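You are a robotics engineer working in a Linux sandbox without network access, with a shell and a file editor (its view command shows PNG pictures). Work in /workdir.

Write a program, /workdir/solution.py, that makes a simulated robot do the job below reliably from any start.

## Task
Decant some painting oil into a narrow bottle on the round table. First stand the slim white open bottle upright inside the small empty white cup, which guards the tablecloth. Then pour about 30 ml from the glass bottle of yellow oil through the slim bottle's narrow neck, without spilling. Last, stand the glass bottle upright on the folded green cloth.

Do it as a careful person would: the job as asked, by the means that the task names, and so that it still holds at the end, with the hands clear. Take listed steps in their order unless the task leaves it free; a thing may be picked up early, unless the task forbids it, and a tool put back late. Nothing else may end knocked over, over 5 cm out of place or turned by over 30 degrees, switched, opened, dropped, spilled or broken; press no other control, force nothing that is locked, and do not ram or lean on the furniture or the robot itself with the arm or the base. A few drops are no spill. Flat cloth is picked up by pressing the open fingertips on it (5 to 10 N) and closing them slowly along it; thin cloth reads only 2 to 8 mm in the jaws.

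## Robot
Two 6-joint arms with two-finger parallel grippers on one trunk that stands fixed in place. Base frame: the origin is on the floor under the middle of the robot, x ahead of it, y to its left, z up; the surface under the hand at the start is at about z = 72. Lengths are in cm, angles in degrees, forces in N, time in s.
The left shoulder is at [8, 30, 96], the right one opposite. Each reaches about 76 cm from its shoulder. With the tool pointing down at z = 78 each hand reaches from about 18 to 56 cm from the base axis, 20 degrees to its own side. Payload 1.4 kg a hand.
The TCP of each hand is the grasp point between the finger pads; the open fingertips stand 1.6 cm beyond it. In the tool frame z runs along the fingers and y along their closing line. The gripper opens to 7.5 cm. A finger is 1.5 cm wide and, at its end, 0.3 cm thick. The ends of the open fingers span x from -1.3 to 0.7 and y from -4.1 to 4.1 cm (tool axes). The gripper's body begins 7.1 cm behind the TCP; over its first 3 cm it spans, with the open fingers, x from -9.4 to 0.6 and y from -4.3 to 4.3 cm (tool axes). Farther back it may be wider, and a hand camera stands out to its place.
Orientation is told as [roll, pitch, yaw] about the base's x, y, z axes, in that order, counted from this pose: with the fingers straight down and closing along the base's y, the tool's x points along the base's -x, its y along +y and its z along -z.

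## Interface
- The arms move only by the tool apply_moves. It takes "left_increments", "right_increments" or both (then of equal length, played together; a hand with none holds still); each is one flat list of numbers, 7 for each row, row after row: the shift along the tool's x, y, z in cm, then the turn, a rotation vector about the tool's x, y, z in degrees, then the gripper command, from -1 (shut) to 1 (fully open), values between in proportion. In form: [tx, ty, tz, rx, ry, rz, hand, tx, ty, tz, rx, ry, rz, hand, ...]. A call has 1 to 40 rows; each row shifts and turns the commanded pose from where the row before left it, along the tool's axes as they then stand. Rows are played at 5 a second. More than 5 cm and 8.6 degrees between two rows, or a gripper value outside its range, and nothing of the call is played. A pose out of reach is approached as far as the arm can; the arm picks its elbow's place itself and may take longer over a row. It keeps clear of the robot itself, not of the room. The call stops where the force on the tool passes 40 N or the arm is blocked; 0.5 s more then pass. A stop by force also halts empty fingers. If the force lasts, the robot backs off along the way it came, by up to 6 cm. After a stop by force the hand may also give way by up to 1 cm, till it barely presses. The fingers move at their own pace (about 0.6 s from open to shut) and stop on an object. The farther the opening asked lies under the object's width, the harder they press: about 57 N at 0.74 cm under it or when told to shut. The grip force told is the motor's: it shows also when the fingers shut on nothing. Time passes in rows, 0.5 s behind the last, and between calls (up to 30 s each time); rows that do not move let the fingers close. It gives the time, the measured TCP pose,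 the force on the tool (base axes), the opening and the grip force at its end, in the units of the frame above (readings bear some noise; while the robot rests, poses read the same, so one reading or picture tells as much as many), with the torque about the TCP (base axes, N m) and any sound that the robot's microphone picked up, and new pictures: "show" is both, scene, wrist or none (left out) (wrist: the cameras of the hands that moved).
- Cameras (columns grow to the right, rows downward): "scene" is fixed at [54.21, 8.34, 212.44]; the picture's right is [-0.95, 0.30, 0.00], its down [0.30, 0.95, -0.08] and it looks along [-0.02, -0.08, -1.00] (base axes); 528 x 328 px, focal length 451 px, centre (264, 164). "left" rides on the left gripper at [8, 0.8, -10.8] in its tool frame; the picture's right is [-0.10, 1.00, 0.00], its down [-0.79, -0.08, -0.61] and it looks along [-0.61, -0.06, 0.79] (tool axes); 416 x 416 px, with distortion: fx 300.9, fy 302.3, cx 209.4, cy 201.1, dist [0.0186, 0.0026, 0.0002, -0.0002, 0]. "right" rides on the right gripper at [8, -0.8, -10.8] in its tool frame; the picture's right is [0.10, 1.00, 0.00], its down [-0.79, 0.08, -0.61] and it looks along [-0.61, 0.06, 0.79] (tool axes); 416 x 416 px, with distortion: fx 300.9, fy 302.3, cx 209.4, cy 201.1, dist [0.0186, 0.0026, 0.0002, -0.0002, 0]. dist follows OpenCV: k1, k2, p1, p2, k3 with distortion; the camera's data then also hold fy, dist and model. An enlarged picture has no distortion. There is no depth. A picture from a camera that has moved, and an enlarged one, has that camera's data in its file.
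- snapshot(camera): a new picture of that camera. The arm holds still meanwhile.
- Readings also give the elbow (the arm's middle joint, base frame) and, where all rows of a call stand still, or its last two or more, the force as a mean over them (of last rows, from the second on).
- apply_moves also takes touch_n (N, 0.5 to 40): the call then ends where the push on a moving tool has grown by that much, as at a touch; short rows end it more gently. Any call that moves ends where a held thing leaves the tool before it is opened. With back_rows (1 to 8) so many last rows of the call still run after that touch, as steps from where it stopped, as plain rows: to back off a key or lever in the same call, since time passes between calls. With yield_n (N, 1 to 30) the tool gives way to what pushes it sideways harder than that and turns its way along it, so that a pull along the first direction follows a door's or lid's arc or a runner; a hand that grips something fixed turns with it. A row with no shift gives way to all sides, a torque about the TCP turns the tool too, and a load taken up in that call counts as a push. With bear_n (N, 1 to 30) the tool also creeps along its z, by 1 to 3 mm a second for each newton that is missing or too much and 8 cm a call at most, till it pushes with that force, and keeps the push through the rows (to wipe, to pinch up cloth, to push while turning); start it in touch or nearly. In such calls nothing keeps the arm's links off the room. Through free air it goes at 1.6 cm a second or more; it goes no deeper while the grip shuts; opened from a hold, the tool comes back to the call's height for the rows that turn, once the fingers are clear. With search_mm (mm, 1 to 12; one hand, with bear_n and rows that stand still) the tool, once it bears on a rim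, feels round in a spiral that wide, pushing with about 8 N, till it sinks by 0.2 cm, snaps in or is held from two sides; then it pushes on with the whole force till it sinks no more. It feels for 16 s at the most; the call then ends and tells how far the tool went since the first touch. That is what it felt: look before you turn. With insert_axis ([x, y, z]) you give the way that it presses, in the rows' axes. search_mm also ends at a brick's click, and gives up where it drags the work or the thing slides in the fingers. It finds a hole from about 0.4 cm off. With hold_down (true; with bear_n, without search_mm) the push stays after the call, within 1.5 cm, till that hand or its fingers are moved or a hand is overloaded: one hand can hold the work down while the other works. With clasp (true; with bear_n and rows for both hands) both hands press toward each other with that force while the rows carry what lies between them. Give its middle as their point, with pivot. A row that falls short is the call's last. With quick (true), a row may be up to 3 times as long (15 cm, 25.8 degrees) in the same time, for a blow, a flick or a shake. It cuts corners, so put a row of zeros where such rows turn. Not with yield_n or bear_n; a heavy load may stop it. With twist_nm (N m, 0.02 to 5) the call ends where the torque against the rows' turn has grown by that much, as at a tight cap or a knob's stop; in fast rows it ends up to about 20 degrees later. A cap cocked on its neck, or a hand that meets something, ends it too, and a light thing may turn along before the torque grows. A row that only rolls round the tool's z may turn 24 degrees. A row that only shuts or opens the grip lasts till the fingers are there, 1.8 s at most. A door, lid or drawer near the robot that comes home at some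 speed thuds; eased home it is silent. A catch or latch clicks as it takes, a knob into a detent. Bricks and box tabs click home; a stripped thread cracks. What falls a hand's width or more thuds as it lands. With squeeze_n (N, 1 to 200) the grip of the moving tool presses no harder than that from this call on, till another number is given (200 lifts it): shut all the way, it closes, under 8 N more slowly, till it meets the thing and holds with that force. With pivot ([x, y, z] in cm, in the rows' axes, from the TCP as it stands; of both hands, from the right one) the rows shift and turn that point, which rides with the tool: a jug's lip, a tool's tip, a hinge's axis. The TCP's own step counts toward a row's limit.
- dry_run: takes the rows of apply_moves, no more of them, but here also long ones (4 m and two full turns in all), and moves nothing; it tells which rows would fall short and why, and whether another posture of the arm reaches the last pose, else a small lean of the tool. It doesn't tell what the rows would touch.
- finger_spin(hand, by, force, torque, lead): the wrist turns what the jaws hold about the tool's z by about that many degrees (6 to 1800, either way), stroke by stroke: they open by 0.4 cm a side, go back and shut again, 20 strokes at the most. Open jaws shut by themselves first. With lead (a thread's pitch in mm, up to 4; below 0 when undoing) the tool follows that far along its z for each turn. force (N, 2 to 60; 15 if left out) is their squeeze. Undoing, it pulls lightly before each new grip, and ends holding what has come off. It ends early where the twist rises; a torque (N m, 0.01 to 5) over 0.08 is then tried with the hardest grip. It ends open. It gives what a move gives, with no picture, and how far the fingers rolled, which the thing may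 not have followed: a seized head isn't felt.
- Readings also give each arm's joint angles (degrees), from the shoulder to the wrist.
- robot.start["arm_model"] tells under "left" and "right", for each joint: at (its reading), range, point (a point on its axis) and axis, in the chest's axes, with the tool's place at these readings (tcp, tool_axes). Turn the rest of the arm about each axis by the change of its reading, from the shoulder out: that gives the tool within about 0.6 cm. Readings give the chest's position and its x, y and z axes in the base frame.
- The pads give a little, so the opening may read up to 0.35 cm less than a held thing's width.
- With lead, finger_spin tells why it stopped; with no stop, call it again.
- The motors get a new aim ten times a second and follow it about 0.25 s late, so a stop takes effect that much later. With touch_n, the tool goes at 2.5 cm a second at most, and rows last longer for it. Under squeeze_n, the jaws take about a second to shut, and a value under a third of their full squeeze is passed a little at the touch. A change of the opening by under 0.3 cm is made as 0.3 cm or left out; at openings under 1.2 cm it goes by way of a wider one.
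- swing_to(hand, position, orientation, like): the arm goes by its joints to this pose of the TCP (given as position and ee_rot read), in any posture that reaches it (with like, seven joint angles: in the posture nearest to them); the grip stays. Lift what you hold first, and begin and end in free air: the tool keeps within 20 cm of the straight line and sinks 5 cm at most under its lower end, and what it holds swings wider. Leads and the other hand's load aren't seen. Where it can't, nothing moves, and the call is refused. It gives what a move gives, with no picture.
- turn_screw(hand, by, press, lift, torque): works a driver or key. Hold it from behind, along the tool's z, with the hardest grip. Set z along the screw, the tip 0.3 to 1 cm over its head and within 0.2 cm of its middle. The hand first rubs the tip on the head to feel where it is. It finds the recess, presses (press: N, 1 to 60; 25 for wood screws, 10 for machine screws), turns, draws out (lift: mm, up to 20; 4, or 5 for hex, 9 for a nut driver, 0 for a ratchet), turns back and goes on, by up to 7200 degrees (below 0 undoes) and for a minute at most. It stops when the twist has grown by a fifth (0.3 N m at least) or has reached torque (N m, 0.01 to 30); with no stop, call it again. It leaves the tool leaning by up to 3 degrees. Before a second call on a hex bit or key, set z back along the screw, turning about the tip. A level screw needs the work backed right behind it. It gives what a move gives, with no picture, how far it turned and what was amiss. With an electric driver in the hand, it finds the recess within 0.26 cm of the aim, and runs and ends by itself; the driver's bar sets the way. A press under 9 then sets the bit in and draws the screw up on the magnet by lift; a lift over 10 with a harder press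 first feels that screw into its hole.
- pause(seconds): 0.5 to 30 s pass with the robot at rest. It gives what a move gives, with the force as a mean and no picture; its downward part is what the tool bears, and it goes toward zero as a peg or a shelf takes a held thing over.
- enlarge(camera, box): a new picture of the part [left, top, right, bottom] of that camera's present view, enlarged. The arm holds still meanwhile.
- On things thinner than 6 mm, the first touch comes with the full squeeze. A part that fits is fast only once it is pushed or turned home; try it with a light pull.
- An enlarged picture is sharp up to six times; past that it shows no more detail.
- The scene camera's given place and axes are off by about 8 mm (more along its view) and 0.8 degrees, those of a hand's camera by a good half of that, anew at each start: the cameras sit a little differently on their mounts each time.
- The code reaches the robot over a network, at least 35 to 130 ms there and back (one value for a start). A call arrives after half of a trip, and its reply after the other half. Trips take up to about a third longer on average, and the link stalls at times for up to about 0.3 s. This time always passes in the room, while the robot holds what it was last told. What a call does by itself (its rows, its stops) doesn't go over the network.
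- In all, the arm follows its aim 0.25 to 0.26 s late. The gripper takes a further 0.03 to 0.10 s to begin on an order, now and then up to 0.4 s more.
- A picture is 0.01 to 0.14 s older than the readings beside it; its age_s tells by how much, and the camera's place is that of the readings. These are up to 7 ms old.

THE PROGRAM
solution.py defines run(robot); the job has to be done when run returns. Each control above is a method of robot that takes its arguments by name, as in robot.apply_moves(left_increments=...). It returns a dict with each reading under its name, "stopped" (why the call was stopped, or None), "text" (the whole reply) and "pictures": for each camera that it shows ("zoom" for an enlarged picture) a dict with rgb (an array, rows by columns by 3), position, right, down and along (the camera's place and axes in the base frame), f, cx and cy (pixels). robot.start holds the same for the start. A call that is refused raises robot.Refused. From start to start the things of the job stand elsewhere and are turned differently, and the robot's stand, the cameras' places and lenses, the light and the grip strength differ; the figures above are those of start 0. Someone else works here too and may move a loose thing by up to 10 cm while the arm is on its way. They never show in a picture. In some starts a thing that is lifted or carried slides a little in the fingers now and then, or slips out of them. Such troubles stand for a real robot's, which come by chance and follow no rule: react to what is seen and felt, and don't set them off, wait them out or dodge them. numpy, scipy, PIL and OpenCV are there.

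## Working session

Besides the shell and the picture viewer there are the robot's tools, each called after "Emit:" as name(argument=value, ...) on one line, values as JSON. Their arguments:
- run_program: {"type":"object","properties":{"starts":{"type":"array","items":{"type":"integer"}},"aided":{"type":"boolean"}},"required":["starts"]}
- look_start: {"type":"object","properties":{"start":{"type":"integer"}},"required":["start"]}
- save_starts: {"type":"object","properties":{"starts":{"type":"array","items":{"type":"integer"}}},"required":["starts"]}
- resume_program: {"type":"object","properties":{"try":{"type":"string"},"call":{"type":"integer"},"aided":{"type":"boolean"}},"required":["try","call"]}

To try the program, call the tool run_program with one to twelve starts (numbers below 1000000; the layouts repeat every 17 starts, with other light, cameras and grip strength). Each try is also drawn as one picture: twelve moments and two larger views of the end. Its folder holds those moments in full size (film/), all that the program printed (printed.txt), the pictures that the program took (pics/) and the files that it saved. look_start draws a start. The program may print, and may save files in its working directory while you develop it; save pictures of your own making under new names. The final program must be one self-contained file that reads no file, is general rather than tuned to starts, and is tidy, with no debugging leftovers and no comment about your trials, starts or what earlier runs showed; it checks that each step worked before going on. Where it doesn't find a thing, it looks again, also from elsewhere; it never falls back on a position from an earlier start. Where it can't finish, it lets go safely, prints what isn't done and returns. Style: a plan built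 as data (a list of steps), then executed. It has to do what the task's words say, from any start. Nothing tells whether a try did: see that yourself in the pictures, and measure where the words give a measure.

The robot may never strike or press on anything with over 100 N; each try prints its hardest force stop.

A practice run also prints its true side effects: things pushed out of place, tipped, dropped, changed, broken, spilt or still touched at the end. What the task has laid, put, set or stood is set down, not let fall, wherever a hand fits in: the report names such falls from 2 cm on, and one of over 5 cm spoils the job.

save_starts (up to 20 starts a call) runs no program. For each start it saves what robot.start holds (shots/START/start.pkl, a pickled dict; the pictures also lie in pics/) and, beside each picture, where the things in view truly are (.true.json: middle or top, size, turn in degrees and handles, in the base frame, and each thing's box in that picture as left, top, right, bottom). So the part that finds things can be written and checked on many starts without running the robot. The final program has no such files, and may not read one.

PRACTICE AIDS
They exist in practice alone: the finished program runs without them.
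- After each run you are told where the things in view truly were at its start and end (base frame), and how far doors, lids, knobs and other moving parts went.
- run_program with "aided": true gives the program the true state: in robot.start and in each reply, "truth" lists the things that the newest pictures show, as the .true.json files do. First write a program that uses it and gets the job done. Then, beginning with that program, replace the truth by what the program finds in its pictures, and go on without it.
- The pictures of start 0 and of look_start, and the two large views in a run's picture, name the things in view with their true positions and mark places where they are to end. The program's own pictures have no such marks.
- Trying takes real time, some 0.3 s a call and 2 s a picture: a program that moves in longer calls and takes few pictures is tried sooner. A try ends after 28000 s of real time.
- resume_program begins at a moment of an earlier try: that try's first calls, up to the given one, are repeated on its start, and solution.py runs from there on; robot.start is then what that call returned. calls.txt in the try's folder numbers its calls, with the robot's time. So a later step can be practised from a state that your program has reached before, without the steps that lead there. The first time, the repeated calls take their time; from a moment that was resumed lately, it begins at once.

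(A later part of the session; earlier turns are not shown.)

Emit:
run_program(starts=[166,167,168,169,170,171,172,173,174,175,176,177], aided=true)

```text
start 166: the program ran to its end; ended at 224 s after 145 calls; force stops 0; side effects: none; picture: runs/040_start166/film.png
truly, at the start (base frame, cm): empty varnish bottle middle [65.4, 3.7, 79.5], turned -28.0 degrees; mixing cup top [52.2, 2.7, 72.4], turned 118.0 degrees; linseed oil bottle middle [60.2, -3.8, 79.1], turned -122.0 degrees; folded cleaning cloth middle [47.4, -21.5, 73.0], turned 27.0 degrees; water tub middle [57.4, -48.4, 78.2], turned -153.0 degrees; white bottle cap middle [41.0, -5.7, 73.1], turned -135.0 degrees; mixing cup middle [52.2, 2.7, 75.5], turned 118.0 degrees; paint tube middle [72.3, -37.9, 72.7], turned 130.0 degrees; paint tube middle [73.9, -39.7, 72.7], turned 130.0 degrees; tube cap middle [75.9, -34.9, 73.1], turned 130.0 degrees; paint tube middle [75.4, -41.4, 72.7], turned 130.0 degrees; tube cap middle [77.5, -36.7, 73.1], turned 130.0 degrees; paint tube middle [76.8, -43.4, 72.7], turned 130.0 degrees; tube cap middle [79.0, -38.4, 73.1], turned 130.0 degrees; red brush pot middle [80.9, 23.2, 77.0], turned -135.0 degrees; tube cap middle [80.4, -40.4, 73.1], turned 130.0 degrees
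truly, at the end (base frame, cm): empty varnish bottle middle [52.3, 2.7, 79.9], turned -4.0 degrees; mixing cup top [52.2, 2.7, 72.4], turned 118.0 degrees; linseed oil bottle middle [47.6, -19.9, 81.2], turned -134.0 degrees; folded cleaning cloth middle [47.4, -21.5, 73.0], turned 27.0 degrees; water tub middle [57.4, -48.4, 78.2], turned -153.0 degrees; white bottle cap middle [41.0, -5.7, 73.1], turned -135.0 degrees; mixing cup middle [52.2, 2.7, 75.5], turned 118.0 degrees
truly, parts that move: charcoal box tray slides from 0 (shut) to 82 (open) mm: 0 at the start, 0 to 0 on the way, 0 at the end
done, with about 27 ml poured

start 167: the program ran to its end; ended at 310 s after 209 calls; force stops 0; side effects: none; picture: runs/040_start167/film.png
truly, at the start (base frame, cm): empty varnish bottle middle [68.5, 8.4, 79.5], turned -133.0 degrees; mixing cup top [58.1, 8.1, 72.4], turned 110.0 degrees; linseed oil bottle middle [51.1, -1.1, 79.1], turned 55.0 degrees; folded cleaning cloth middle [60.5, -15.1, 73.0], turned 147.0 degrees; water tub middle [57.4, -48.4, 78.2], turned -153.0 degrees; white bottle cap middle [41.0, -5.7, 73.1], turned -135.0 degrees; mixing cup middle [58.1, 8.1, 75.5], turned 110.0 degrees; paint tube middle [72.3, -37.9, 72.7], turned 130.0 degrees; paint tube middle [73.9, -39.7, 72.7], turned 130.0 degrees; tube cap middle [75.9, -34.9, 73.1], turned 130.0 degrees; paint tube middle [75.4, -41.4, 72.7], turned 130.0 degrees; tube cap middle [77.5, -36.7, 73.1], turned 130.0 degrees; paint tube middle [76.8, -43.4, 72.7], turned 130.0 degrees; tube cap middle [79.0, -38.4, 73.1], turned 130.0 degrees; red brush pot middle [80.9, 23.2, 77.0], turned -135.0 degrees; tube cap middle [80.4, -40.4, 73.1], turned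 130.0 degrees
truly, at the end (base frame, cm): empty varnish bottle middle [59.0, 8.1, 79.9], turned -129.0 degrees; mixing cup top [58.3, 8.1, 72.4], turned 109.0 degrees; linseed oil bottle middle [61.3, -13.1, 81.2], turned 29.0 degrees; folded cleaning cloth middle [60.5, -15.1, 73.0], turned 147.0 degrees; water tub middle [57.4, -48.4, 78.2], turned -153.0 degrees; white bottle cap middle [41.0, -5.7, 73.1], turned -135.0 degrees; mixing cup middle [58.3, 8.1, 75.5], turned 109.0 degrees
setback: the oil bottle slipped out
pouring is broken off: the slim bottle's mouth is not where it was expected
pouring is broken off: the slim bottle's mouth is not where it was expected
done, with about 31 ml poured

start 168: the program ran to its end; ended at 227 s after 135 calls; force stops 0; side effects: none; picture: runs/040_start168/film.png
truly, at the start (base frame, cm): empty varnish bottle middle [65.5, 15.2, 79.5], turned -127.0 degrees; mixing cup top [61.4, 6.1, 72.4], turned 122.0 degrees; linseed oil bottle middle [49.5, 0.4, 79.1], turned 160.0 degrees; folded cleaning cloth middle [58.4, -16.3, 73.0], turned 169.0 degrees; water tub middle [53.9, -44.8, 78.2], turned -153.0 degrees; white bottle cap middle [37.5, -2.1, 73.1], turned -135.0 degrees; paint tube middle [68.8, -34.4, 72.7], turned 130.0 degrees; mixing cup middle [61.4, 6.1, 75.5], turned 122.0 degrees; paint tube middle [70.3, -36.1, 72.7], turned 130.0 degrees; tube cap middle [72.4, -31.4, 73.1], turned 130.0 degrees; paint tube middle [71.9, -37.9, 72.7], turned 130.0 degrees; tube cap middle [73.9, -33.1, 73.1], turned 130.0 degrees; narrow white paintbrush middle [76.3, 25.2, 79.2], turned -157.0 degrees; paint tube middle [73.2, -39.8, 72.7], turned 130.0 degrees; tube cap middle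 [75.5, -34.9, 73.1], turned 130.0 degrees; red brush pot middle [77.3, 26.7, 77.0], turned -135.0 degrees
truly, at the end (base frame, cm): empty varnish bottle middle [61.7, 6.3, 79.9], turned -147.0 degrees; mixing cup top [61.4, 6.1, 72.4], turned 122.0 degrees; linseed oil bottle middle [59.0, -15.4, 81.2], turned 132.0 degrees; folded cleaning cloth middle [58.4, -16.3, 73.0], turned 169.0 degrees; water tub middle [53.9, -44.8, 78.2], turned -153.0 degrees; white bottle cap middle [37.5, -2.1, 73.1], turned -135.0 degrees
truly, parts that move: charcoal box tray slides from 0 (shut) to 82 (open) mm: 0 at the start, 0 to 0 on the way, 0 at the end
done, with about 27 ml poured

start 169: the program ran to its end; ended at 227 s after 143 calls; force stops 0; side effects: none; picture: runs/040_start169/film.png
truly, at the start (base frame, cm): empty varnish bottle middle [60.2, 6.1, 79.5], turned 34.0 degrees; mixing cup top [64.5, 14.3, 72.4], turned 139.0 degrees; linseed oil bottle middle [49.0, 3.5, 79.1], turned -112.0 degrees; folded cleaning cloth middle [54.6, -16.7, 73.0], turned -169.0 degrees; water tub middle [53.9, -44.8, 78.2], turned -153.0 degrees; white bottle cap middle [37.5, -2.1, 73.1], turned -135.0 degrees; mixing cup middle [64.5, 14.3, 75.5], turned 139.0 degrees; paint tube middle [68.8, -34.4, 72.7], turned 130.0 degrees; paint tube middle [70.3, -36.1, 72.7], turned 130.0 degrees; tube cap middle [72.4, -31.4, 73.1], turned 130.0 degrees; paint tube middle [71.9, -37.9, 72.7], turned 130.0 degrees; tube cap middle [73.9, -33.1, 73.1], turned 130.0 degrees; narrow white paintbrush middle [76.3, 25.2, 79.2], turned -157.0 degrees; paint tube middle [73.2, -39.8, 72.7], turned 130.0 degrees; tube cap middle [75.5, -34.9, 73.1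], turned 130.0 degrees; red brush pot middle [77.3, 26.7, 77.0], turned -135.0 degrees
truly, at the end (base frame, cm): empty varnish bottle middle [63.5, 12.2, 79.9], turned 37.0 degrees; mixing cup top [62.6, 12.6, 72.4], turned 139.0 degrees; linseed oil bottle middle [54.6, -15.7, 81.2], turned -134.0 degrees; folded cleaning cloth middle [54.6, -16.7, 73.0], turned -169.0 degrees; water tub middle [53.9, -44.8, 78.2], turned -153.0 degrees; white bottle cap middle [37.5, -2.1, 73.1], turned -135.0 degrees; mixing cup middle [62.6, 12.6, 75.5], turned 139.0 degrees
truly, parts that move: charcoal box tray slides from 0 (shut) to 82 (open) mm: 0 at the start, 0 to 0 on the way, 0 at the end
done, with about 31 ml poured

start 170: the program ran to its end; ended at 237 s after 143 calls; force stops 0; side effects: none; picture: runs/040_start170/film.png
truly, at the start (base frame, cm): empty varnish bottle middle [68.7, 18.0, 79.5], turned -38.0 degrees; mixing cup top [59.4, 11.3, 72.4], turned -166.0 degrees; linseed oil bottle middle [46.6, 9.3, 79.1], turned 124.0 degrees; folded cleaning cloth middle [54.2, -10.3, 73.0], turned -43.0 degrees; water tub middle [50.3, -41.3, 78.2], turned -153.0 degrees; paint tube middle [65.2, -30.9, 72.7], turned 130.0 degrees; mixing cup middle [59.4, 11.3, 75.5], turned -166.0 degrees; paint tube middle [66.8, -32.6, 72.7], turned 130.0 degrees; tube cap middle [68.8, -27.8, 73.1], turned 130.0 degrees; white bottle cap middle [33.9, 1.4, 73.1], turned -135.0 degrees; paint tube middle [68.4, -34.3, 72.7], turned 130.0 degrees; narrow white paintbrush middle [72.8, 28.8, 79.2], turned -157.0 degrees; tube cap middle [70.4, -29.6, 73.1], turned 130.0 degrees; paint tube middle [69.7, -36.3, 72.7], turned 130.0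 degrees; tube cap middle [72.0, -31.3, 73.1], turned 130.0 degrees; red brush pot middle [73.8, 30.3, 77.0], turned -135.0 degrees
truly, at the end (base frame, cm): empty varnish bottle middle [59.6, 11.2, 79.9], turned -48.0 degrees; mixing cup top [59.4, 11.3, 72.4], turned -166.0 degrees; linseed oil bottle middle [54.5, -9.1, 81.2], turned 103.0 degrees; folded cleaning cloth middle [54.2, -10.3, 73.0], turned -43.0 degrees; water tub middle [50.3, -41.3, 78.2], turned -153.0 degrees; white bottle cap middle [33.9, 1.4, 73.1], turned -135.0 degrees; mixing cup middle [59.4, 11.3, 75.5], turned -166.0 degrees; paint tube middle [65.2, -30.9, 72.7], turned 130.0 degrees; paint tube middle [66.8, -32.6, 72.7], turned 130.0 degrees
done, with about 28 ml poured

start 171: the program ran to its end; ended at 213 s after 140 calls; force stops 0; side effects: none; picture: runs/040_start171/film.png
truly, at the start (base frame, cm): empty varnish bottle middle [61.9, 24.3, 79.5], turned 75.0 degrees; mixing cup top [56.1, 16.1, 72.4], turned 48.0 degrees; linseed oil bottle middle [40.6, -0.8, 79.1], turned -131.0 degrees; folded cleaning cloth middle [53.7, -14.2, 73.0], turned -89.0 degrees; water tub middle [50.3, -41.3, 78.2], turned -153.0 degrees; mixing cup middle [56.1, 16.1, 75.5], turned 48.0 degrees; paint tube middle [65.2, -30.9, 72.7], turned 130.0 degrees; paint tube middle [66.8, -32.6, 72.7], turned 130.0 degrees; tube cap middle [68.8, -27.8, 73.1], turned 130.0 degrees; white bottle cap middle [33.9, 1.4, 73.1], turned -135.0 degrees; paint tube middle [68.4, -34.3, 72.7], turned 130.0 degrees; narrow white paintbrush middle [72.8, 28.8, 79.2], turned -157.0 degrees; paint tube middle [69.7, -36.3, 72.7], turned 130.0 degrees; red brush pot middle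 [73.8, 30.3, 77.0], turned -135.0 degrees; paint tube middle [71.5, -37.9, 72.7], turned 130.0 degrees; wide white paintbrush middle [75.8, 28.8, 79.3], turned -138.0 degrees
truly, at the end (base frame, cm): empty varnish bottle middle [56.6, 16.1, 79.9], turned 64.0 degrees; mixing cup top [56.2, 16.1, 72.4], turned 48.0 degrees; linseed oil bottle middle [54.8, -13.3, 81.2], turned -149.0 degrees; folded cleaning cloth middle [53.7, -14.2, 73.0], turned -89.0 degrees; water tub middle [50.3, -41.3, 78.2], turned -153.0 degrees; mixing cup middle [56.2, 16.1, 75.5], turned 48.0 degrees; white bottle cap middle [33.9, 1.4, 73.1], turned -135.0 degrees; paint tube middle [65.2, -30.9, 72.7], turned 130.0 degrees; paint tube middle [66.8, -32.6, 72.7], turned 130.0 degrees
done, with about 28 ml poured

start 172: the program ran to its end; ended at 343 s after 196 calls; force stops 0; side effects: spilled 7 ml or g; something was spilt; picture: runs/040_start172/film.png
truly, at the start (base frame, cm): empty varnish bottle middle [65.5, 11.4, 79.5], turned -148.0 degrees; mixing cup top [55.9, 3.5, 72.4], turned -154.0 degrees; linseed oil bottle middle [45.0, -7.1, 79.1], turned 20.0 degrees; folded cleaning cloth middle [60.5, -17.3, 73.0], turned 85.0 degrees; water tub middle [50.3, -48.4, 78.2], turned -153.0 degrees; white bottle cap middle [33.9, -5.7, 73.1], turned -135.0 degrees; paint tube middle [65.2, -37.9, 72.7], turned 130.0 degrees; paint tube middle [66.8, -39.7, 72.7], turned 130.0 degrees; tube cap middle [68.8, -34.9, 73.1], turned 130.0 degrees; mixing cup middle [55.9, 3.5, 75.5], turned -154.0 degrees; paint tube middle [68.4, -41.4, 72.7], turned 130.0 degrees; tube cap middle [70.4, -36.7, 73.1], turned 130.0 degrees; narrow white paintbrush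 middle [72.8, 21.7, 79.2], turned -157.0 degrees; paint tube middle [69.7, -43.4, 72.7], turned 130.0 degrees; wide orange flat paintbrush middle [76.0, 28.8, 83.9], turned -107.0 degrees; tube cap middle [72.0, -38.4, 73.1], turned 130.0 degrees
truly, at the end (base frame, cm): empty varnish bottle middle [56.8, 3.0, 79.9], turned -155.0 degrees; mixing cup top [56.0, 3.4, 72.4], turned -154.0 degrees; linseed oil bottle middle [60.8, -16.1, 81.2], turned 0.0 degrees; folded cleaning cloth middle [60.5, -17.3, 73.0], turned 85.0 degrees; water tub middle [50.3, -48.4, 78.2], turned -153.0 degrees; white bottle cap middle [33.9, -5.7, 73.1], turned -135.0 degrees; paint tube middle [65.2, -37.9, 72.7], turned 130.0 degrees
truly, parts that move: charcoal box tray slides from 0 (shut) to 82 (open) mm: 0 at the start, 0 to 0 on the way, 0 at the end
setback: the oil bottle slipped out
setback: the oil bottle slipped out
done, with about 29 ml poured

start 173: the program ran to its end; ended at 289 s after 129 calls; force stops 0; side effects: none; picture: runs/040_start173/film.png
truly, at the start (base frame, cm): empty varnish bottle middle [70.9, 10.9, 79.5], turned -58.0 degrees; mixing cup top [58.3, 5.4, 72.4], turned -126.0 degrees; linseed oil bottle middle [63.1, -6.2, 79.1], turned -171.0 degrees; folded cleaning cloth middle [50.9, -23.2, 73.0], turned -27.0 degrees; water tub middle [57.4, -48.4, 78.2], turned -153.0 degrees; white bottle cap middle [41.0, -5.7, 73.1], turned -135.0 degrees; mixing cup middle [58.3, 5.4, 75.5], turned -126.0 degrees; paint tube middle [72.3, -37.9, 72.7], turned 130.0 degrees; paint tube middle [73.9, -39.7, 72.7], turned 130.0 degrees; tube cap middle [75.9, -34.9, 73.1], turned 130.0 degrees; paint tube middle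 [75.4, -41.4, 72.7], turned 130.0 degrees; tube cap middle [77.5, -36.7, 73.1], turned 130.0 degrees; paint tube middle [76.8, -43.4, 72.7], turned 130.0 degrees; tube cap middle [79.0, -38.4, 73.1], turned 130.0 degrees; red brush pot middle [80.9, 23.2, 77.0], turned -135.0 degrees; tube cap middle [80.4, -40.4, 73.1], turned 130.0 degrees
truly, at the end (base frame, cm): empty varnish bottle middle [58.4, 5.6, 79.9], turned -66.0 degrees; mixing cup top [58.3, 5.4, 72.4], turned -126.0 degrees; linseed oil bottle middle [63.1, -6.2, 79.1], turned -171.0 degrees; folded cleaning cloth middle [50.9, -23.2, 73.0], turned -27.0 degrees; water tub middle [57.4, -48.4, 78.2], turned -153.0 degrees; white bottle cap middle [41.0, -5.7, 73.1], turned -135.0 degrees
truly, parts that move: charcoal box tray slides from 0 (shut) to 82 (open) mm: 0 at the start, 0 to 0 on the way, 0 at the end
setback: the oil bottle is not where it was expected
setback: the oil bottle is not where it was expected
setback: the oil bottle is not where it was expected
setback: the oil bottle is not where it was expected
setback: the oil bottle is not where it was expected
not done: pick up the oil bottle; pour 30 ml into the slim bottle; stand the oil bottle on the cloth; take the hands clear

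start 174: the program ran to its end; ended at 227 s after 145 calls; force stops 0; side effects: none; picture: runs/040_start174/film.png
truly, at the start (base frame, cm): empty varnish bottle middle [72.7, 11.5, 79.5], turned 6.0 degrees; mixing cup top [64.6, 1.1, 72.4], turned 15.0 degrees; linseed oil bottle middle [43.8, -13.4, 79.1], turned 117.0 degrees; folded cleaning cloth middle [60.4, -20.9, 73.0], turned -155.0 degrees; water tub middle [57.4, -48.4, 78.2], turned -153.0 degrees; white bottle cap middle [41.0, -5.7, 73.1], turned -135.0 degrees; paint tube middle [72.3, -37.9, 72.7], turned 130.0 degrees; paint tube middle [73.9, -39.7, 72.7], turned 130.0 degrees; tube cap middle [75.9, -34.9, 73.1], turned 130.0 degrees; paint tube middle [75.4, -41.4, 72.7], turned 130.0 degrees; mixing cup middle [64.6, 1.1, 75.5], turned 15.0 degrees; tube cap middle [77.5, -36.7, 73.1], turned 130.0 degrees; narrow white paintbrush middle [79.8, 21.7, 79.2], turned -157.0 degrees; paint tube middle [76.8, -43.4, 72.7], turned 130.0 degrees; tube cap middle [79.0, -38.4, 73.1], turned 130.0 degrees; red brush pot middle [80.9, 23.2, 77.0], turned -135.0 degrees
truly, at the end (base frame, cm): empty varnish bottle middle [64.6, 1.1, 79.9], turned -7.0 degrees; mixing cup top [64.6, 1.1, 72.4], turned 15.0 degrees; linseed oil bottle middle [60.4, -19.6, 81.2], turned 101.0 degrees; folded cleaning cloth middle [60.4, -20.9, 73.0], turned -155.0 degrees; water tub middle [57.4, -48.4, 78.2], turned -153.0 degrees; white bottle cap middle [41.0, -5.7, 73.1], turned -135.0 degrees
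done, with about 28 ml poured

start 175: the program ran to its end; ended at 221 s after 142 calls; force stops 0; side effects: none; picture: runs/040_start175/film.png
truly, at the start (base frame, cm): empty varnish bottle middle [68.7, 16.2, 79.5], turned 4.0 degrees; mixing cup top [62.7, 7.6, 72.4], turned 86.0 degrees; linseed oil bottle middle [61.2, -7.3, 79.1], turned -4.0 degrees; folded cleaning cloth middle [47.7, -21.3, 73.0], turned 141.0 degrees; water tub middle [57.4, -48.4, 78.2], turned -153.0 degrees; white bottle cap middle [41.0, -5.7, 73.1], turned -135.0 degrees; mixing cup middle [62.7, 7.6, 75.5], turned 86.0 degrees; paint tube middle [72.3, -37.9, 72.7], turned 130.0 degrees; paint tube middle [73.9, -39.7, 72.7], turned 130.0 degrees; tube cap middle [75.9, -34.9, 73.1], turned 130.0 degrees; paint tube middle [75.4, -41.4, 72.7], turned 130.0 degrees; narrow white paintbrush middle [79.8, 21.7, 79.2], turned -157.0 degrees; paint tube middle [76.8, -43.4, 72.7], turned 130.0 degrees; red brush pot middle [80.9, 23.2, 77.0], turned -135.0 degrees; wide orange flat paintbrush middle [83.1, 28.8, 83.9], turned -107.0 degrees; paint tube middle [78.5, -45.0, 72.7], turned 130.0 degrees
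truly, at the end (base frame, cm): empty varnish bottle middle [62.5, 7.5, 79.9], turned -4.0 degrees; mixing cup top [62.7, 7.6, 72.4], turned 85.0 degrees; linseed oil bottle middle [47.6, -20.6, 81.2], turned -14.0 degrees; folded cleaning cloth middle [47.7, -21.3, 73.0], turned 141.0 degrees; water tub middle [57.4, -48.4, 78.2], turned -153.0 degrees; white bottle cap middle [41.0, -5.7, 73.1], turned -135.0 degrees
done, with about 31 ml poured

start 176: the program ran to its end; ended at 234 s after 154 calls; force stops 0; side effects: none; picture: runs/040_start176/film.png
truly, at the start (base frame, cm): empty varnish bottle middle [67.2, 12.4, 79.5], turned -19.0 degrees; mixing cup top [58.0, 6.6, 72.4], turned -45.0 degrees; linseed oil bottle middle [47.0, 4.5, 79.1], turned -176.0 degrees; folded cleaning cloth middle [57.9, -15.9, 73.0], turned -137.0 degrees; water tub middle [53.9, -44.8, 78.2], turned -153.0 degrees; white bottle cap middle [37.5, -2.1, 73.1], turned -135.0 degrees; mixing cup middle [58.0, 6.6, 75.5], turned -45.0 degrees; paint tube middle [68.8, -34.4, 72.7], turned 130.0 degrees; paint tube middle [70.3, -36.1, 72.7], turned 130.0 degrees; tube cap middle [72.4, -31.4, 73.1], turned 130.0 degrees; paint tube middle [71.9, -37.9, 72.7], turned 130.0 degrees; narrow white paintbrush middle [76.3, 25.2, 79.2], turned -157.0 degrees; paint tube middle [73.2, -39.8, 72.7], turned 130.0 degrees; red brush pot middle [77.3, 26.7, 77.0], turned -135.0 degrees; wide orange flat paintbrush middle [79.6, 32.3, 83.9], turned -107.0 degrees; paint tube middle [75.0, -41.4, 72.7], turned 130.0 degrees
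truly, at the end (base frame, cm): empty varnish bottle middle [58.4, 6.7, 79.9], turned -28.0 degrees; mixing cup top [58.0, 6.7, 72.4], turned -45.0 degrees; linseed oil bottle middle [58.2, -14.6, 81.2], turned 157.0 degrees; folded cleaning cloth middle [57.9, -15.9, 73.0], turned -137.0 degrees; water tub middle [53.9, -44.8, 78.2], turned -153.0 degrees; white bottle cap middle [37.5, -2.1, 73.1], turned -135.0 degrees; mixing cup middle [58.0, 6.7, 75.5], turned -45.0 degrees
done, with about 28 ml poured

start 177: the program ran to its end; ended at 216 s after 131 calls; force stops 0; side effects: none; picture: runs/040_start177/film.png
truly, at the start (base frame, cm): empty varnish bottle middle [71.0, 14.0, 79.5], turned 169.0 degrees; mixing cup top [62.6, 9.1, 72.4], turned 121.0 degrees; linseed oil bottle middle [47.7, 4.0, 79.1], turned -103.0 degrees; folded cleaning cloth middle [45.8, -22.3, 73.0], turned -114.0 degrees; water tub middle [53.9, -44.8, 78.2], turned -153.0 degrees; white bottle cap middle [37.5, -2.1, 73.1], turned -135.0 degrees; paint tube middle [68.8, -34.4, 72.7], turned 130.0 degrees; mixing cup middle [62.6, 9.1, 75.5], turned 121.0 degrees; paint tube middle [70.3, -36.1, 72.7], turned 130.0 degrees; tube cap middle [72.4, -31.4, 73.1], turned 130.0 degrees; paint tube middle [71.9, -37.9, 72.7], turned 130.0 degrees; tube cap middle [73.9, -33.1, 73.1], turned 130.0 degrees; narrow white paintbrush middle [76.3, 25.2, 79.2], turned -157.0 degrees; paint tube middle [73.2, -39.8, 72.7], turned 130.0 degrees; tube cap middle [75.5, -34.9, 73.1], turned 130.0 degrees; red brush pot middle [77.3, 26.7, 77.0], turned -135.0 degrees
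truly, at the end (base frame, cm): empty varnish bottle middle [63.1, 9.0, 79.9], turned 164.0 degrees; mixing cup top [62.7, 9.1, 72.4], turned 121.0 degrees; linseed oil bottle middle [46.6, -21.3, 81.2], turned -135.0 degrees; folded cleaning cloth middle [45.8, -22.3, 73.0], turned -114.0 degrees; water tub middle [53.9, -44.8, 78.2], turned -153.0 degrees; white bottle cap middle [37.5, -2.1, 73.1], turned -135.0 degrees
truly, parts that move: charcoal box tray slides from 0 (shut) to 82 (open) mm: 0 at the start, 0 to 0 on the way, 0 at the end
done, with about 30 ml poured
```

```bash
cd /workdir/dev; ls; wc -l parts/*.py
```

```text
__pycache__
brief.py
build.sh
draw.py
e1.py
e2.py
e3.py
e4.py
e5.py
e6.py
e7.py
e8.py
ed.py
extra_mover.txt
fr.py
grid.py
gset.py
gz.py
harness.py
kin.py
m.png
m1.png
mont.py
multi.py
ov0.png
ov1.png
ov2.png
overview.py
parts
parts_v1
prog.py
prog_v1.py
rb.py
rect.py
replay.py
scan.py
show.py
sim.py
stub.py
t_arm.py
t_band.py
t_cloth.py
t_clut.py
t_col.py
t_col2.py
t_col3.py
t_col4.py
t_col5.py
t_col6.py
t_col7.py
t_colview.py
t_crop.py
t_fing.py
t_first.py
t_first2.py
t_first3.py
t_g2.py
t_g3.py
t_g4.py
t_g5.py
t_g6.py
t_g7.py
t_g8.py
t_gauge.py
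t_grasp.py
t_harness.py
t_held.py
t_held2.py
t_left.py
t_level.py
t_mkcol.py
t_mount.py
t_near.py
t_near2.py
t_pour.py
t_put.py
t_reach.py
t_replay.py
t_scene.py
t_stance.py
t_stream.py
t_stream2.py
t_strip.py
t_track.py
t_z.py
t_zlim.py
vol.py
zoom.py
  117 parts/a_geometry.py
  179 parts/b_things.py
  156 parts/c_vision.py
  253 parts/d_arm.py
  243 parts/e_table.py
  208 parts/f_pour.py
  314 parts/g_job.py
 1470 total
```

```bash
cd /workdir/dev; python brief.py 040_start172; echo ------; python brief.py 040_start173
```

```text
===== 040_start172 196 t343 175 5 52 175 5 52 grips 2.88@10.4 5.68@7.2 5.60@7.1 5.60@7.3
   14 t30 SLID slim bottle [ 0.03 -0.03  1.  ] 1.53
   33 t66 MOVED empty varnish bottle [56.4  3.3 80. ] -> [56.8  3.  79.9] tilt 0
   49 t102    TEXT stopped in row 9 (right hand): the held thing left the tool; the commanded pose is now the measured one
   49 t102 ## setback: the oil bottle slipped out
   76 t163    TEXT stopped in row 17 (right hand): the held thing left the tool; the commanded pose is now the measured one
   76 t163 ## setback: the oil bottle slipped out
   97 t213 SLID oil bottle [-0.03  0.21  0.67] 1.80
   106 t236 SLID oil bottle [-0.06 -0.05  0.25] 3.10
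   182 t314 CLOTH changed 2 green 179 true [  0.3  -1.  -15.1]
   191 t326 CLOTH changed 3 green 164 true [-0.1 -0.9 -8.3]
   q FINGERS 0.97@0/0.90 SLIM 0.89@8/0.69 SHADED 0.90@10/0.85 CUP 0.89@36/0.74 RIM 1.00@22/1.00 NECK 0.83@55/0.53 OIL 0.82@194/0.50 COLLAR 0.58@149/0.30 MOUTH 0.76@173/0.43 BAND 0.86@165/0.74
   rest j4 max 4.3 norm max 4.5 mean 3.5
   V 50:182 56:183 62:183 67:187 70:186 72:187 73:186 76:186 77:183 78:186 79:181 79:177 80:171 81:167 81:165 81:162 81:160 81:158 81:158 81:156 72:159 75:157 76:158 77:157 maxhead 0.50
   gap [-0.05  0.    1.42] min [-0.39 -0.23  1.29] max [0.23 0.22 1.61] true-own [ 0.02 -0.02  0.1   0.12] first [1.09 0.23 4.17]
------
===== 040_start173 129 t289 grips 2.92@10.2
   51 t118 ## setback: the oil bottle is not where it was expected
   69 t155 ## setback: the oil bottle is not where it was expected
   87 t193 ## setback: the oil bottle is not where it was expected
   105 t231 ## setback: the oil bottle is not where it was expected
   123 t268 ## setback: the oil bottle is not where it was expected
   129 t289 ## not done: pick up the oil bottle; pour 30 ml into the slim bottle; stand the oil bottle on the cloth; take the hands clear
   q FINGERS 0.96@0/0.96 SLIM 0.89@8/0.54 SHADED 0.90@10/0.85 CUP 0.88@34/0.76 RIM 0.85@22/0.74 NECK 0.76@74/0.60 OIL 0.48@87/0.04
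```

```bash
cd /workdir/dev; cat parts/a_geometry.py parts/b_things.py
```

```text
"""Stand the slim bottle in the cup, pour 30 ml of oil into it, stand the oil bottle on the cloth.

Lengths are in cm, angles in degrees and volumes in ml; places are in the robot's base frame.
"""
import math
from collections import Counter
from contextlib import suppress
from dataclasses import dataclass
from itertools import product
from typing import Callable, NamedTuple

import cv2
import numpy as np
from scipy import ndimage
from scipy.spatial.distance import cdist

X, Y, UP = np.eye(3)
TABLE = 72.0
DOSE = 30.0


class Trouble(Exception):
    """Something did not go as it should have."""


class OutOfReach(Trouble):
    """The arm has no posture for what is asked."""


# ---------------------------------------------------------------- geometry

def unit(v):
    return v / (np.linalg.norm(v, axis=-1, keepdims=True) + 1e-12)


def sin(angle):
    return math.sin(math.radians(angle))


def cos(angle):
    return math.cos(math.radians(angle))


def heading(angle):
    return np.array([cos(angle), sin(angle), 0.0])


def bearing(v):
    return math.degrees(math.atan2(v[1], v[0]))


def elevation(v):
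    return math.degrees(math.atan2(v[2], math.hypot(v[0], v[1])))


def apart(a, b):
    """Level distance between places."""
    return np.hypot(a[..., 0] - b[0], a[..., 1] - b[1])


def turn(vector):
    return cv2.Rodrigues(np.radians(np.asarray(vector, float)))[0]


def turn_vector(matrix):
    return np.degrees(cv2.Rodrigues(matrix)[0].ravel())


def ramp(value, low, high):
    return np.clip((value - low) / (high - low), 0, 1)


class Pose:
    """A place p with axes R. A thing's pose has its origin at the foot and z along its axis."""

    def __init__(self, p=(0, 0, 0), R=np.eye(3)):
        self.p, self.R = np.asarray(p, float), R

    def __matmul__(self, other):
        if isinstance(other, Pose):
            return Pose(self @ other.p, self.R @ other.R)
        return self.p + other @ self.R.T

    def inverse(self):
        return Pose(-self.p @ self.R, self.R.T)

    def moved(self, shift):
        return Pose(self.p + shift, self.R)

    def turned(self, vector, pivot):
        R = turn(vector)
        return Pose(pivot + R @ (self.p - pivot), R @ self.R)

    def at(self, height):
        return self.p + height * self.R[:, 2]

    @property
    def tilt(self):
        return math.degrees(math.acos(np.clip(self.R[2, 2], -1, 1)))

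    def angle_to(self, other):
        return np.linalg.norm(turn_vector(self.R.T @ other.R))

    def path_to(self, other, stride, swing):
        """Poses on the straight way to another one, at most stride cm and swing degrees apart."""
        shift, vector = other.p - self.p, turn_vector(self.R.T @ other.R)
        n = int(max(np.linalg.norm(shift) / stride, np.linalg.norm(vector) / swing)) + 1
        return [Pose(self.p + shift * k / n, self.R @ turn(vector * k / n)) for k in range(1, n + 1)]


def backed(pose, distance):
    return pose.moved(-distance * pose.R[:, 2])


def hand_axes(yaw, pitch, roll=0.0):
    """Tool axes with the fingers raised by pitch from straight down, toward the heading yaw."""
    return turn(yaw * UP) @ turn(-pitch * Y) @ turn(roll * X) @ np.diag([-1.0, 1.0, -1.0])


# ---------------------------------------------------------------- shapes

class Side(NamedTuple):
    """The two flanks of a cone's section, from radius r0 at height h0 to r1 at h1."""
    r0: float
    h0: float
    r1: float
    h1: float
    weight: float = 1.0

    def trace(self, eye):
        n = max(2, round((self.h1 - self.h0) / 0.45))
        share = np.tile((np.arange(n) + 0.5) / n, 2)
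        r, h = self.r0 + share * (self.r1 - self.r0), self.h0 + share * (self.h1 - self.h0)
        slope = (self.r1 - self.r0) / (self.h1 - self.h0)
        graze = (r + slope * (eye[:, 2:] - h)) / (np.hypot(eye[:, :1], eye[:, 1:2]) + 1e-6)
        angle = np.arctan2(eye[:, 1:2], eye[:, :1]) + np.repeat([1, -1], n) * np.arccos(np.clip(graze, -1, 1))
        radial = np.stack([np.cos(angle), np.sin(angle), 0 * angle], -1)
        points = r[:, None] * radial + h[:, None] * UP
        along = (UP + slope * radial) * (self.h1 - self.h0) / n
        return points, along, radial - slope * UP, self.weight * (np.abs(graze) < 1)


class Ring(NamedTuple):
    """A circle: the 'top' or 'foot' edge of a solid, the 'upper' or 'lower' edge of a band,
    the edge of a 'hole', or a 'flat' circle."""
    r: float
    h: float
    kind: str
    weight: float = 1.0

    def trace(self, eye):
        n = 36
        angle = np.arange(n) * 2 * np.pi / n
        radial = np.stack([np.cos(angle), np.sin(angle), 0 * angle], -1)
        facing = eye @ radial.T > self.r
        far = np.hypot(eye[:, :1], eye[:, 1:2]) + 1e-6
        rise = np.repeat((eye[:, 2:] - self.h) / far, n, 1)
        seen, outward = {
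            "top": (facing != (rise > 0), radial + UP),
            "foot": (facing == (rise > 0), radial - UP),
            "upper": (facing, UP),
            "lower": (facing, -UP),
            "hole": (rise > np.minimum(0.3, far / 70), -radial),
            "flat": (rise > 0, radial),
        }[self.kind]
        along = np.cross(UP, radial) * 2 * np.pi * self.r / n
        spread = np.zeros((len(eye), n, 1))
        return spread + self.r * radial + self.h * UP, spread + along, spread + outward, self.weight * seen


class Crease(NamedTuple):
    """A straight edge, with a direction that leads out of the body."""
    start: tuple
    end: tuple
    outward: tuple

    def trace(self, eye):
        n = 12
        along = np.subtract(self.end, self.start) / n
        spread = np.zeros((len(eye), n, 1))
        points = spread + self.start + (np.arange(n)[:, None] + 0.5) * along
        return points, spread + along, spread + self.outward, np.ones((len(eye), n))


class Shape(NamedTuple):
    """Edges, and the profile (radius, height) of the body that may lie before or behind them."""
    edges: tuple
    profile: tuple = ()

    def outline(self, eye):
        """For eyes in the thing's own frame: points on the edges, their outward normals square
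        to the line of sight, and the visible length of edge that each point stands for."""
        traces = []
        for edge in self.edges:
            points, along, outward, weight = edge.trace(eye)
            across = np.cross(unit(points - eye[:, None]), along)
            normals = unit(across) * np.sign(np.sum(across * outward, -1, keepdims=True))
            length = weight * np.linalg.norm(across, axis=-1)
            if self.profile and getattr(edge, "kind", "") != "hole":
                length = length * self._misses_body(eye[:, None], points + 0.1 * normals - eye[:, None])
            traces.append((points, normals, length))
        return (np.concatenate(part, 1) for part in zip(*traces))

    def _misses_body(self, eye, rays):
        radii, heights = zip(*self.profile)
        nearest = -np.sum(eye[..., :2] * rays[..., :2], -1) / (np.sum(rays[..., :2] ** 2, -1) + 1e-9)
        clear = True
        for share in [nearest] + [(h - eye[..., 2]) / (rays[..., 2] + 1e-9) for h in heights]:
            x, y, h = np.moveaxis(eye + share[..., None] * rays, -1, 0)
            clear = clear & (np.hypot(x, y) > np.interp(h.round(4), heights, radii, left=-1, right=-1))
        return clear


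class Cue(NamedTuple):
    """A colour map is high at depths inside a shape's outline and lower, by full, at beyond outside it."""
    colour: str
    shape: Shape
    depths: tuple
    beyond: float = None
    full: float = 1.0


# ---------------------------------------------------------------- the things

@dataclass(frozen=True, eq=False)
class Thing:
    """A round thing: cues to search it by, the score that counts as found, and a shape to measure it by."""
    name: str
    radius: float
    height: float
    cues: tuple
    enough: float
    shape: Shape = None
    colours: tuple = ("light",)
    mass: float = 0.0
    squeeze: float = 0.0
    grip_height: float = 0.0


SLIM_HEIGHT, OIL_HEIGHT, COLLAR_HEIGHT = 15.0, 14.3, 12.1
CUP_FLOOR, CUP_PLAY = 0.4, 1.3      # the floor's height, and the room around the slim bottle's foot on it
SLIM_PROFILE = ((1.42, 0.05), (1.47, 7.5), (1.47, 10.0), (1.47, 12.0), (1.06, 13.0), (1.06, SLIM_HEIGHT))
SLIM_HOLE = (Ring(0.93, SLIM_HEIGHT, "hole"),)
SLIM_UPPER = (Side(1.5, 7.5, 1.48, 12.0), Ring(1.47, 12.0, "top"), Side(1.47, 12.0, 1.06, 13.0),
              Side(1.06, 13.0, 1.06, SLIM_HEIGHT), Ring(1.06, SLIM_HEIGHT, "top"))
SLIM_WHOLE = (Ring(1.42, 0.05, "foot"), Side(1.48, 0.2, 1.5, 7.5)) + SLIM_UPPER
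SLIM_TOP = Shape((Side(1.06, 14.0, 1.06, SLIM_HEIGHT), Ring(1.06, SLIM_HEIGHT, "top")), SLIM_PROFILE[-2:])
SLIM_FLANKS = Shape((Side(1.48, 0.5, 1.5, 8.0),))
CUP_SHAPE = Shape((Ring(2.85, 0.05, "foot"), Side(2.9, 0.2, 3.65, 7.0), Ring(3.65, 7.0, "top")),
                  ((2.85, 0.05), (3.65, 7.0)))
RIM_SHAPE = Shape((Side(3.38, 4.5, 3.65, 7.0), Ring(3.65, 7.0, "top")), ((1.8, 0.0), (1.8, 20.0)))
COLLAR_EDGE = (Ring(1.48, 11.82, "foot"), Ring(1.48, 12.35, "top", 0.5))
COLLAR_BAND = (Ring(1.48, 11.82, "lower"), Ring(1.24, 12.45, "upper"))
COLLAR_RINGS = (Ring(1.48, 11.82, "foot"), Ring(1.48, 12.35, "top"), Ring(1.255, 12.45, "hole"))
COLLAR_FLANK = Shape((Ring(1.48, 11.82, "lower"), Side(1.48, 11.82, 1.48, 12.35), Ring(1.24, 12.45, "upper", 0.5)))
LABEL = (Ring(2.9, 1.6, "lower", 0.4), Side(2.9, 1.6, 2.9, 7.4, 0.4), Ring(2.9, 7.4, "upper", 0.4))
OIL_BODY = Shape((Ring(2.75, 0.4, "foot"), Side(2.85, 0.4, 2.85, 7.6), Ring(2.8, 7.6, "top")),
                 ((2.75, 0.4), (2.8, 7.6)))

SLIM = Thing("slim bottle", 1.5, SLIM_HEIGHT,
             (Cue("white", Shape(SLIM_WHOLE, SLIM_PROFILE), (0.5,), 0.6),
              Cue("light", Shape(SLIM_HOLE), (0.15,), 0.6, 0.06)),
             0.5, Shape(SLIM_WHOLE + SLIM_HOLE, SLIM_PROFILE), ("light", "warm"),
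             mass=0.02, squeeze=20, grip_height=10.2)
NECK = Thing("slim bottle's neck", 1.5, SLIM_HEIGHT,
             (Cue("white", Shape(SLIM_UPPER, SLIM_PROFILE), (0.4,), 0.4),
              Cue("light", Shape(SLIM_HOLE), (0.08,), 0.3, 0.1)),
             0.2, Shape(SLIM_UPPER + SLIM_HOLE, SLIM_PROFILE), ("light", "warm"))
MOUTH = Thing("slim bottle's mouth", 1.5, SLIM_HEIGHT,
              (Cue("solid", SLIM_TOP, (0.3,), 0.3), Cue("light", Shape(SLIM_HOLE), (0.08,), 0.3, 0.1)),
              1.0, NECK.shape, NECK.colours)
TIP = Thing("slim bottle's top edge", 1.5, SLIM_HEIGHT,
            (Cue("dark", SLIM_TOP._replace(edges=SLIM_TOP.edges[1:]), (0.1,), 0.1, 0.1),), 0.5)
SHADED = Thing("slim bottle between the fingers", 1.5, SLIM_HEIGHT,
               (Cue("white", SLIM_FLANKS, (0.25,), 0.25), *TIP.cues), 0.5, SLIM.shape, SLIM.colours)
CUP = Thing("cup", 3.7, 7.0, (Cue("white", CUP_SHAPE, (0.4, 0.8, 2.0), 0.6),), 0.5, CUP_SHAPE)
RIM = Thing("cup's rim", 3.7, 7.0, (Cue("white", RIM_SHAPE, (0.15,), 0.4),), 0.8, RIM_SHAPE)
OIL = Thing("oil bottle", 2.9, OIL_HEIGHT,
            (Cue("solid", OIL_BODY, (0.6,), 0.7),
             Cue("oil", Shape((Ring(2.0, 7.5, "top"), Ring(2.0, 7.5, "foot"))), (0.0,), None, 0.5),
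             Cue("light", Shape(COLLAR_EDGE), (0.12,), 0.4, 0.2)),
            0.3, Shape(COLLAR_EDGE + COLLAR_BAND[1:] + LABEL), mass=0.32, squeeze=200, grip_height=7.1)
COLLAR = Thing("oil bottle's collar", 2.9, OIL_HEIGHT,
               tuple(Cue("light", Shape(edges), (0.08,), 0.08, 0.1) for edges in (COLLAR_RINGS[:2], COLLAR_RINGS[2:])),
               0.25, Shape(COLLAR_RINGS))
BAND = Thing("oil bottle's collar", 2.9, OIL_HEIGHT,
             (Cue("grey", Shape(COLLAR_BAND), (0.1, 0.25)), Cue("matte", COLLAR_FLANK, (0.07,), 0.07, 0.25)),
             0.8, COLLAR_FLANK, ("matte",))
CLOTH = Thing("green cloth", 11.0, 2.1,
              (Cue("green", Shape(tuple(Ring(r, 2.1, "flat") for r in (4, 7, 8))), (0.0,)),), 0.45)
CYLINDERS = {SLIM: ((1.5, SLIM_HEIGHT),), CUP: ((3.7, 7.0),), OIL: ((2.9, 10.8), (1.5, OIL_HEIGHT)), CLOTH: ()}
FINGER_EDGES = Shape(tuple(edge for s in (1, -1) for edge in (
    Crease((0.7, 4.09 * s, 0.0), (0.7, 5.25 * s, -3.5), (0, s, 0)),
    Crease((-1.3, 3.75 * s, 0.6), (-4.7, 4.09 * s, -2.0), (0, -s, 0)))))
FINGERS = Thing("hand's fingers", 0.0, 0.0,
                (Cue("dark", FINGER_EDGES, (0.12,), 0.12, 0.1),), 0.5, FINGER_EDGES, ("dark",))
```

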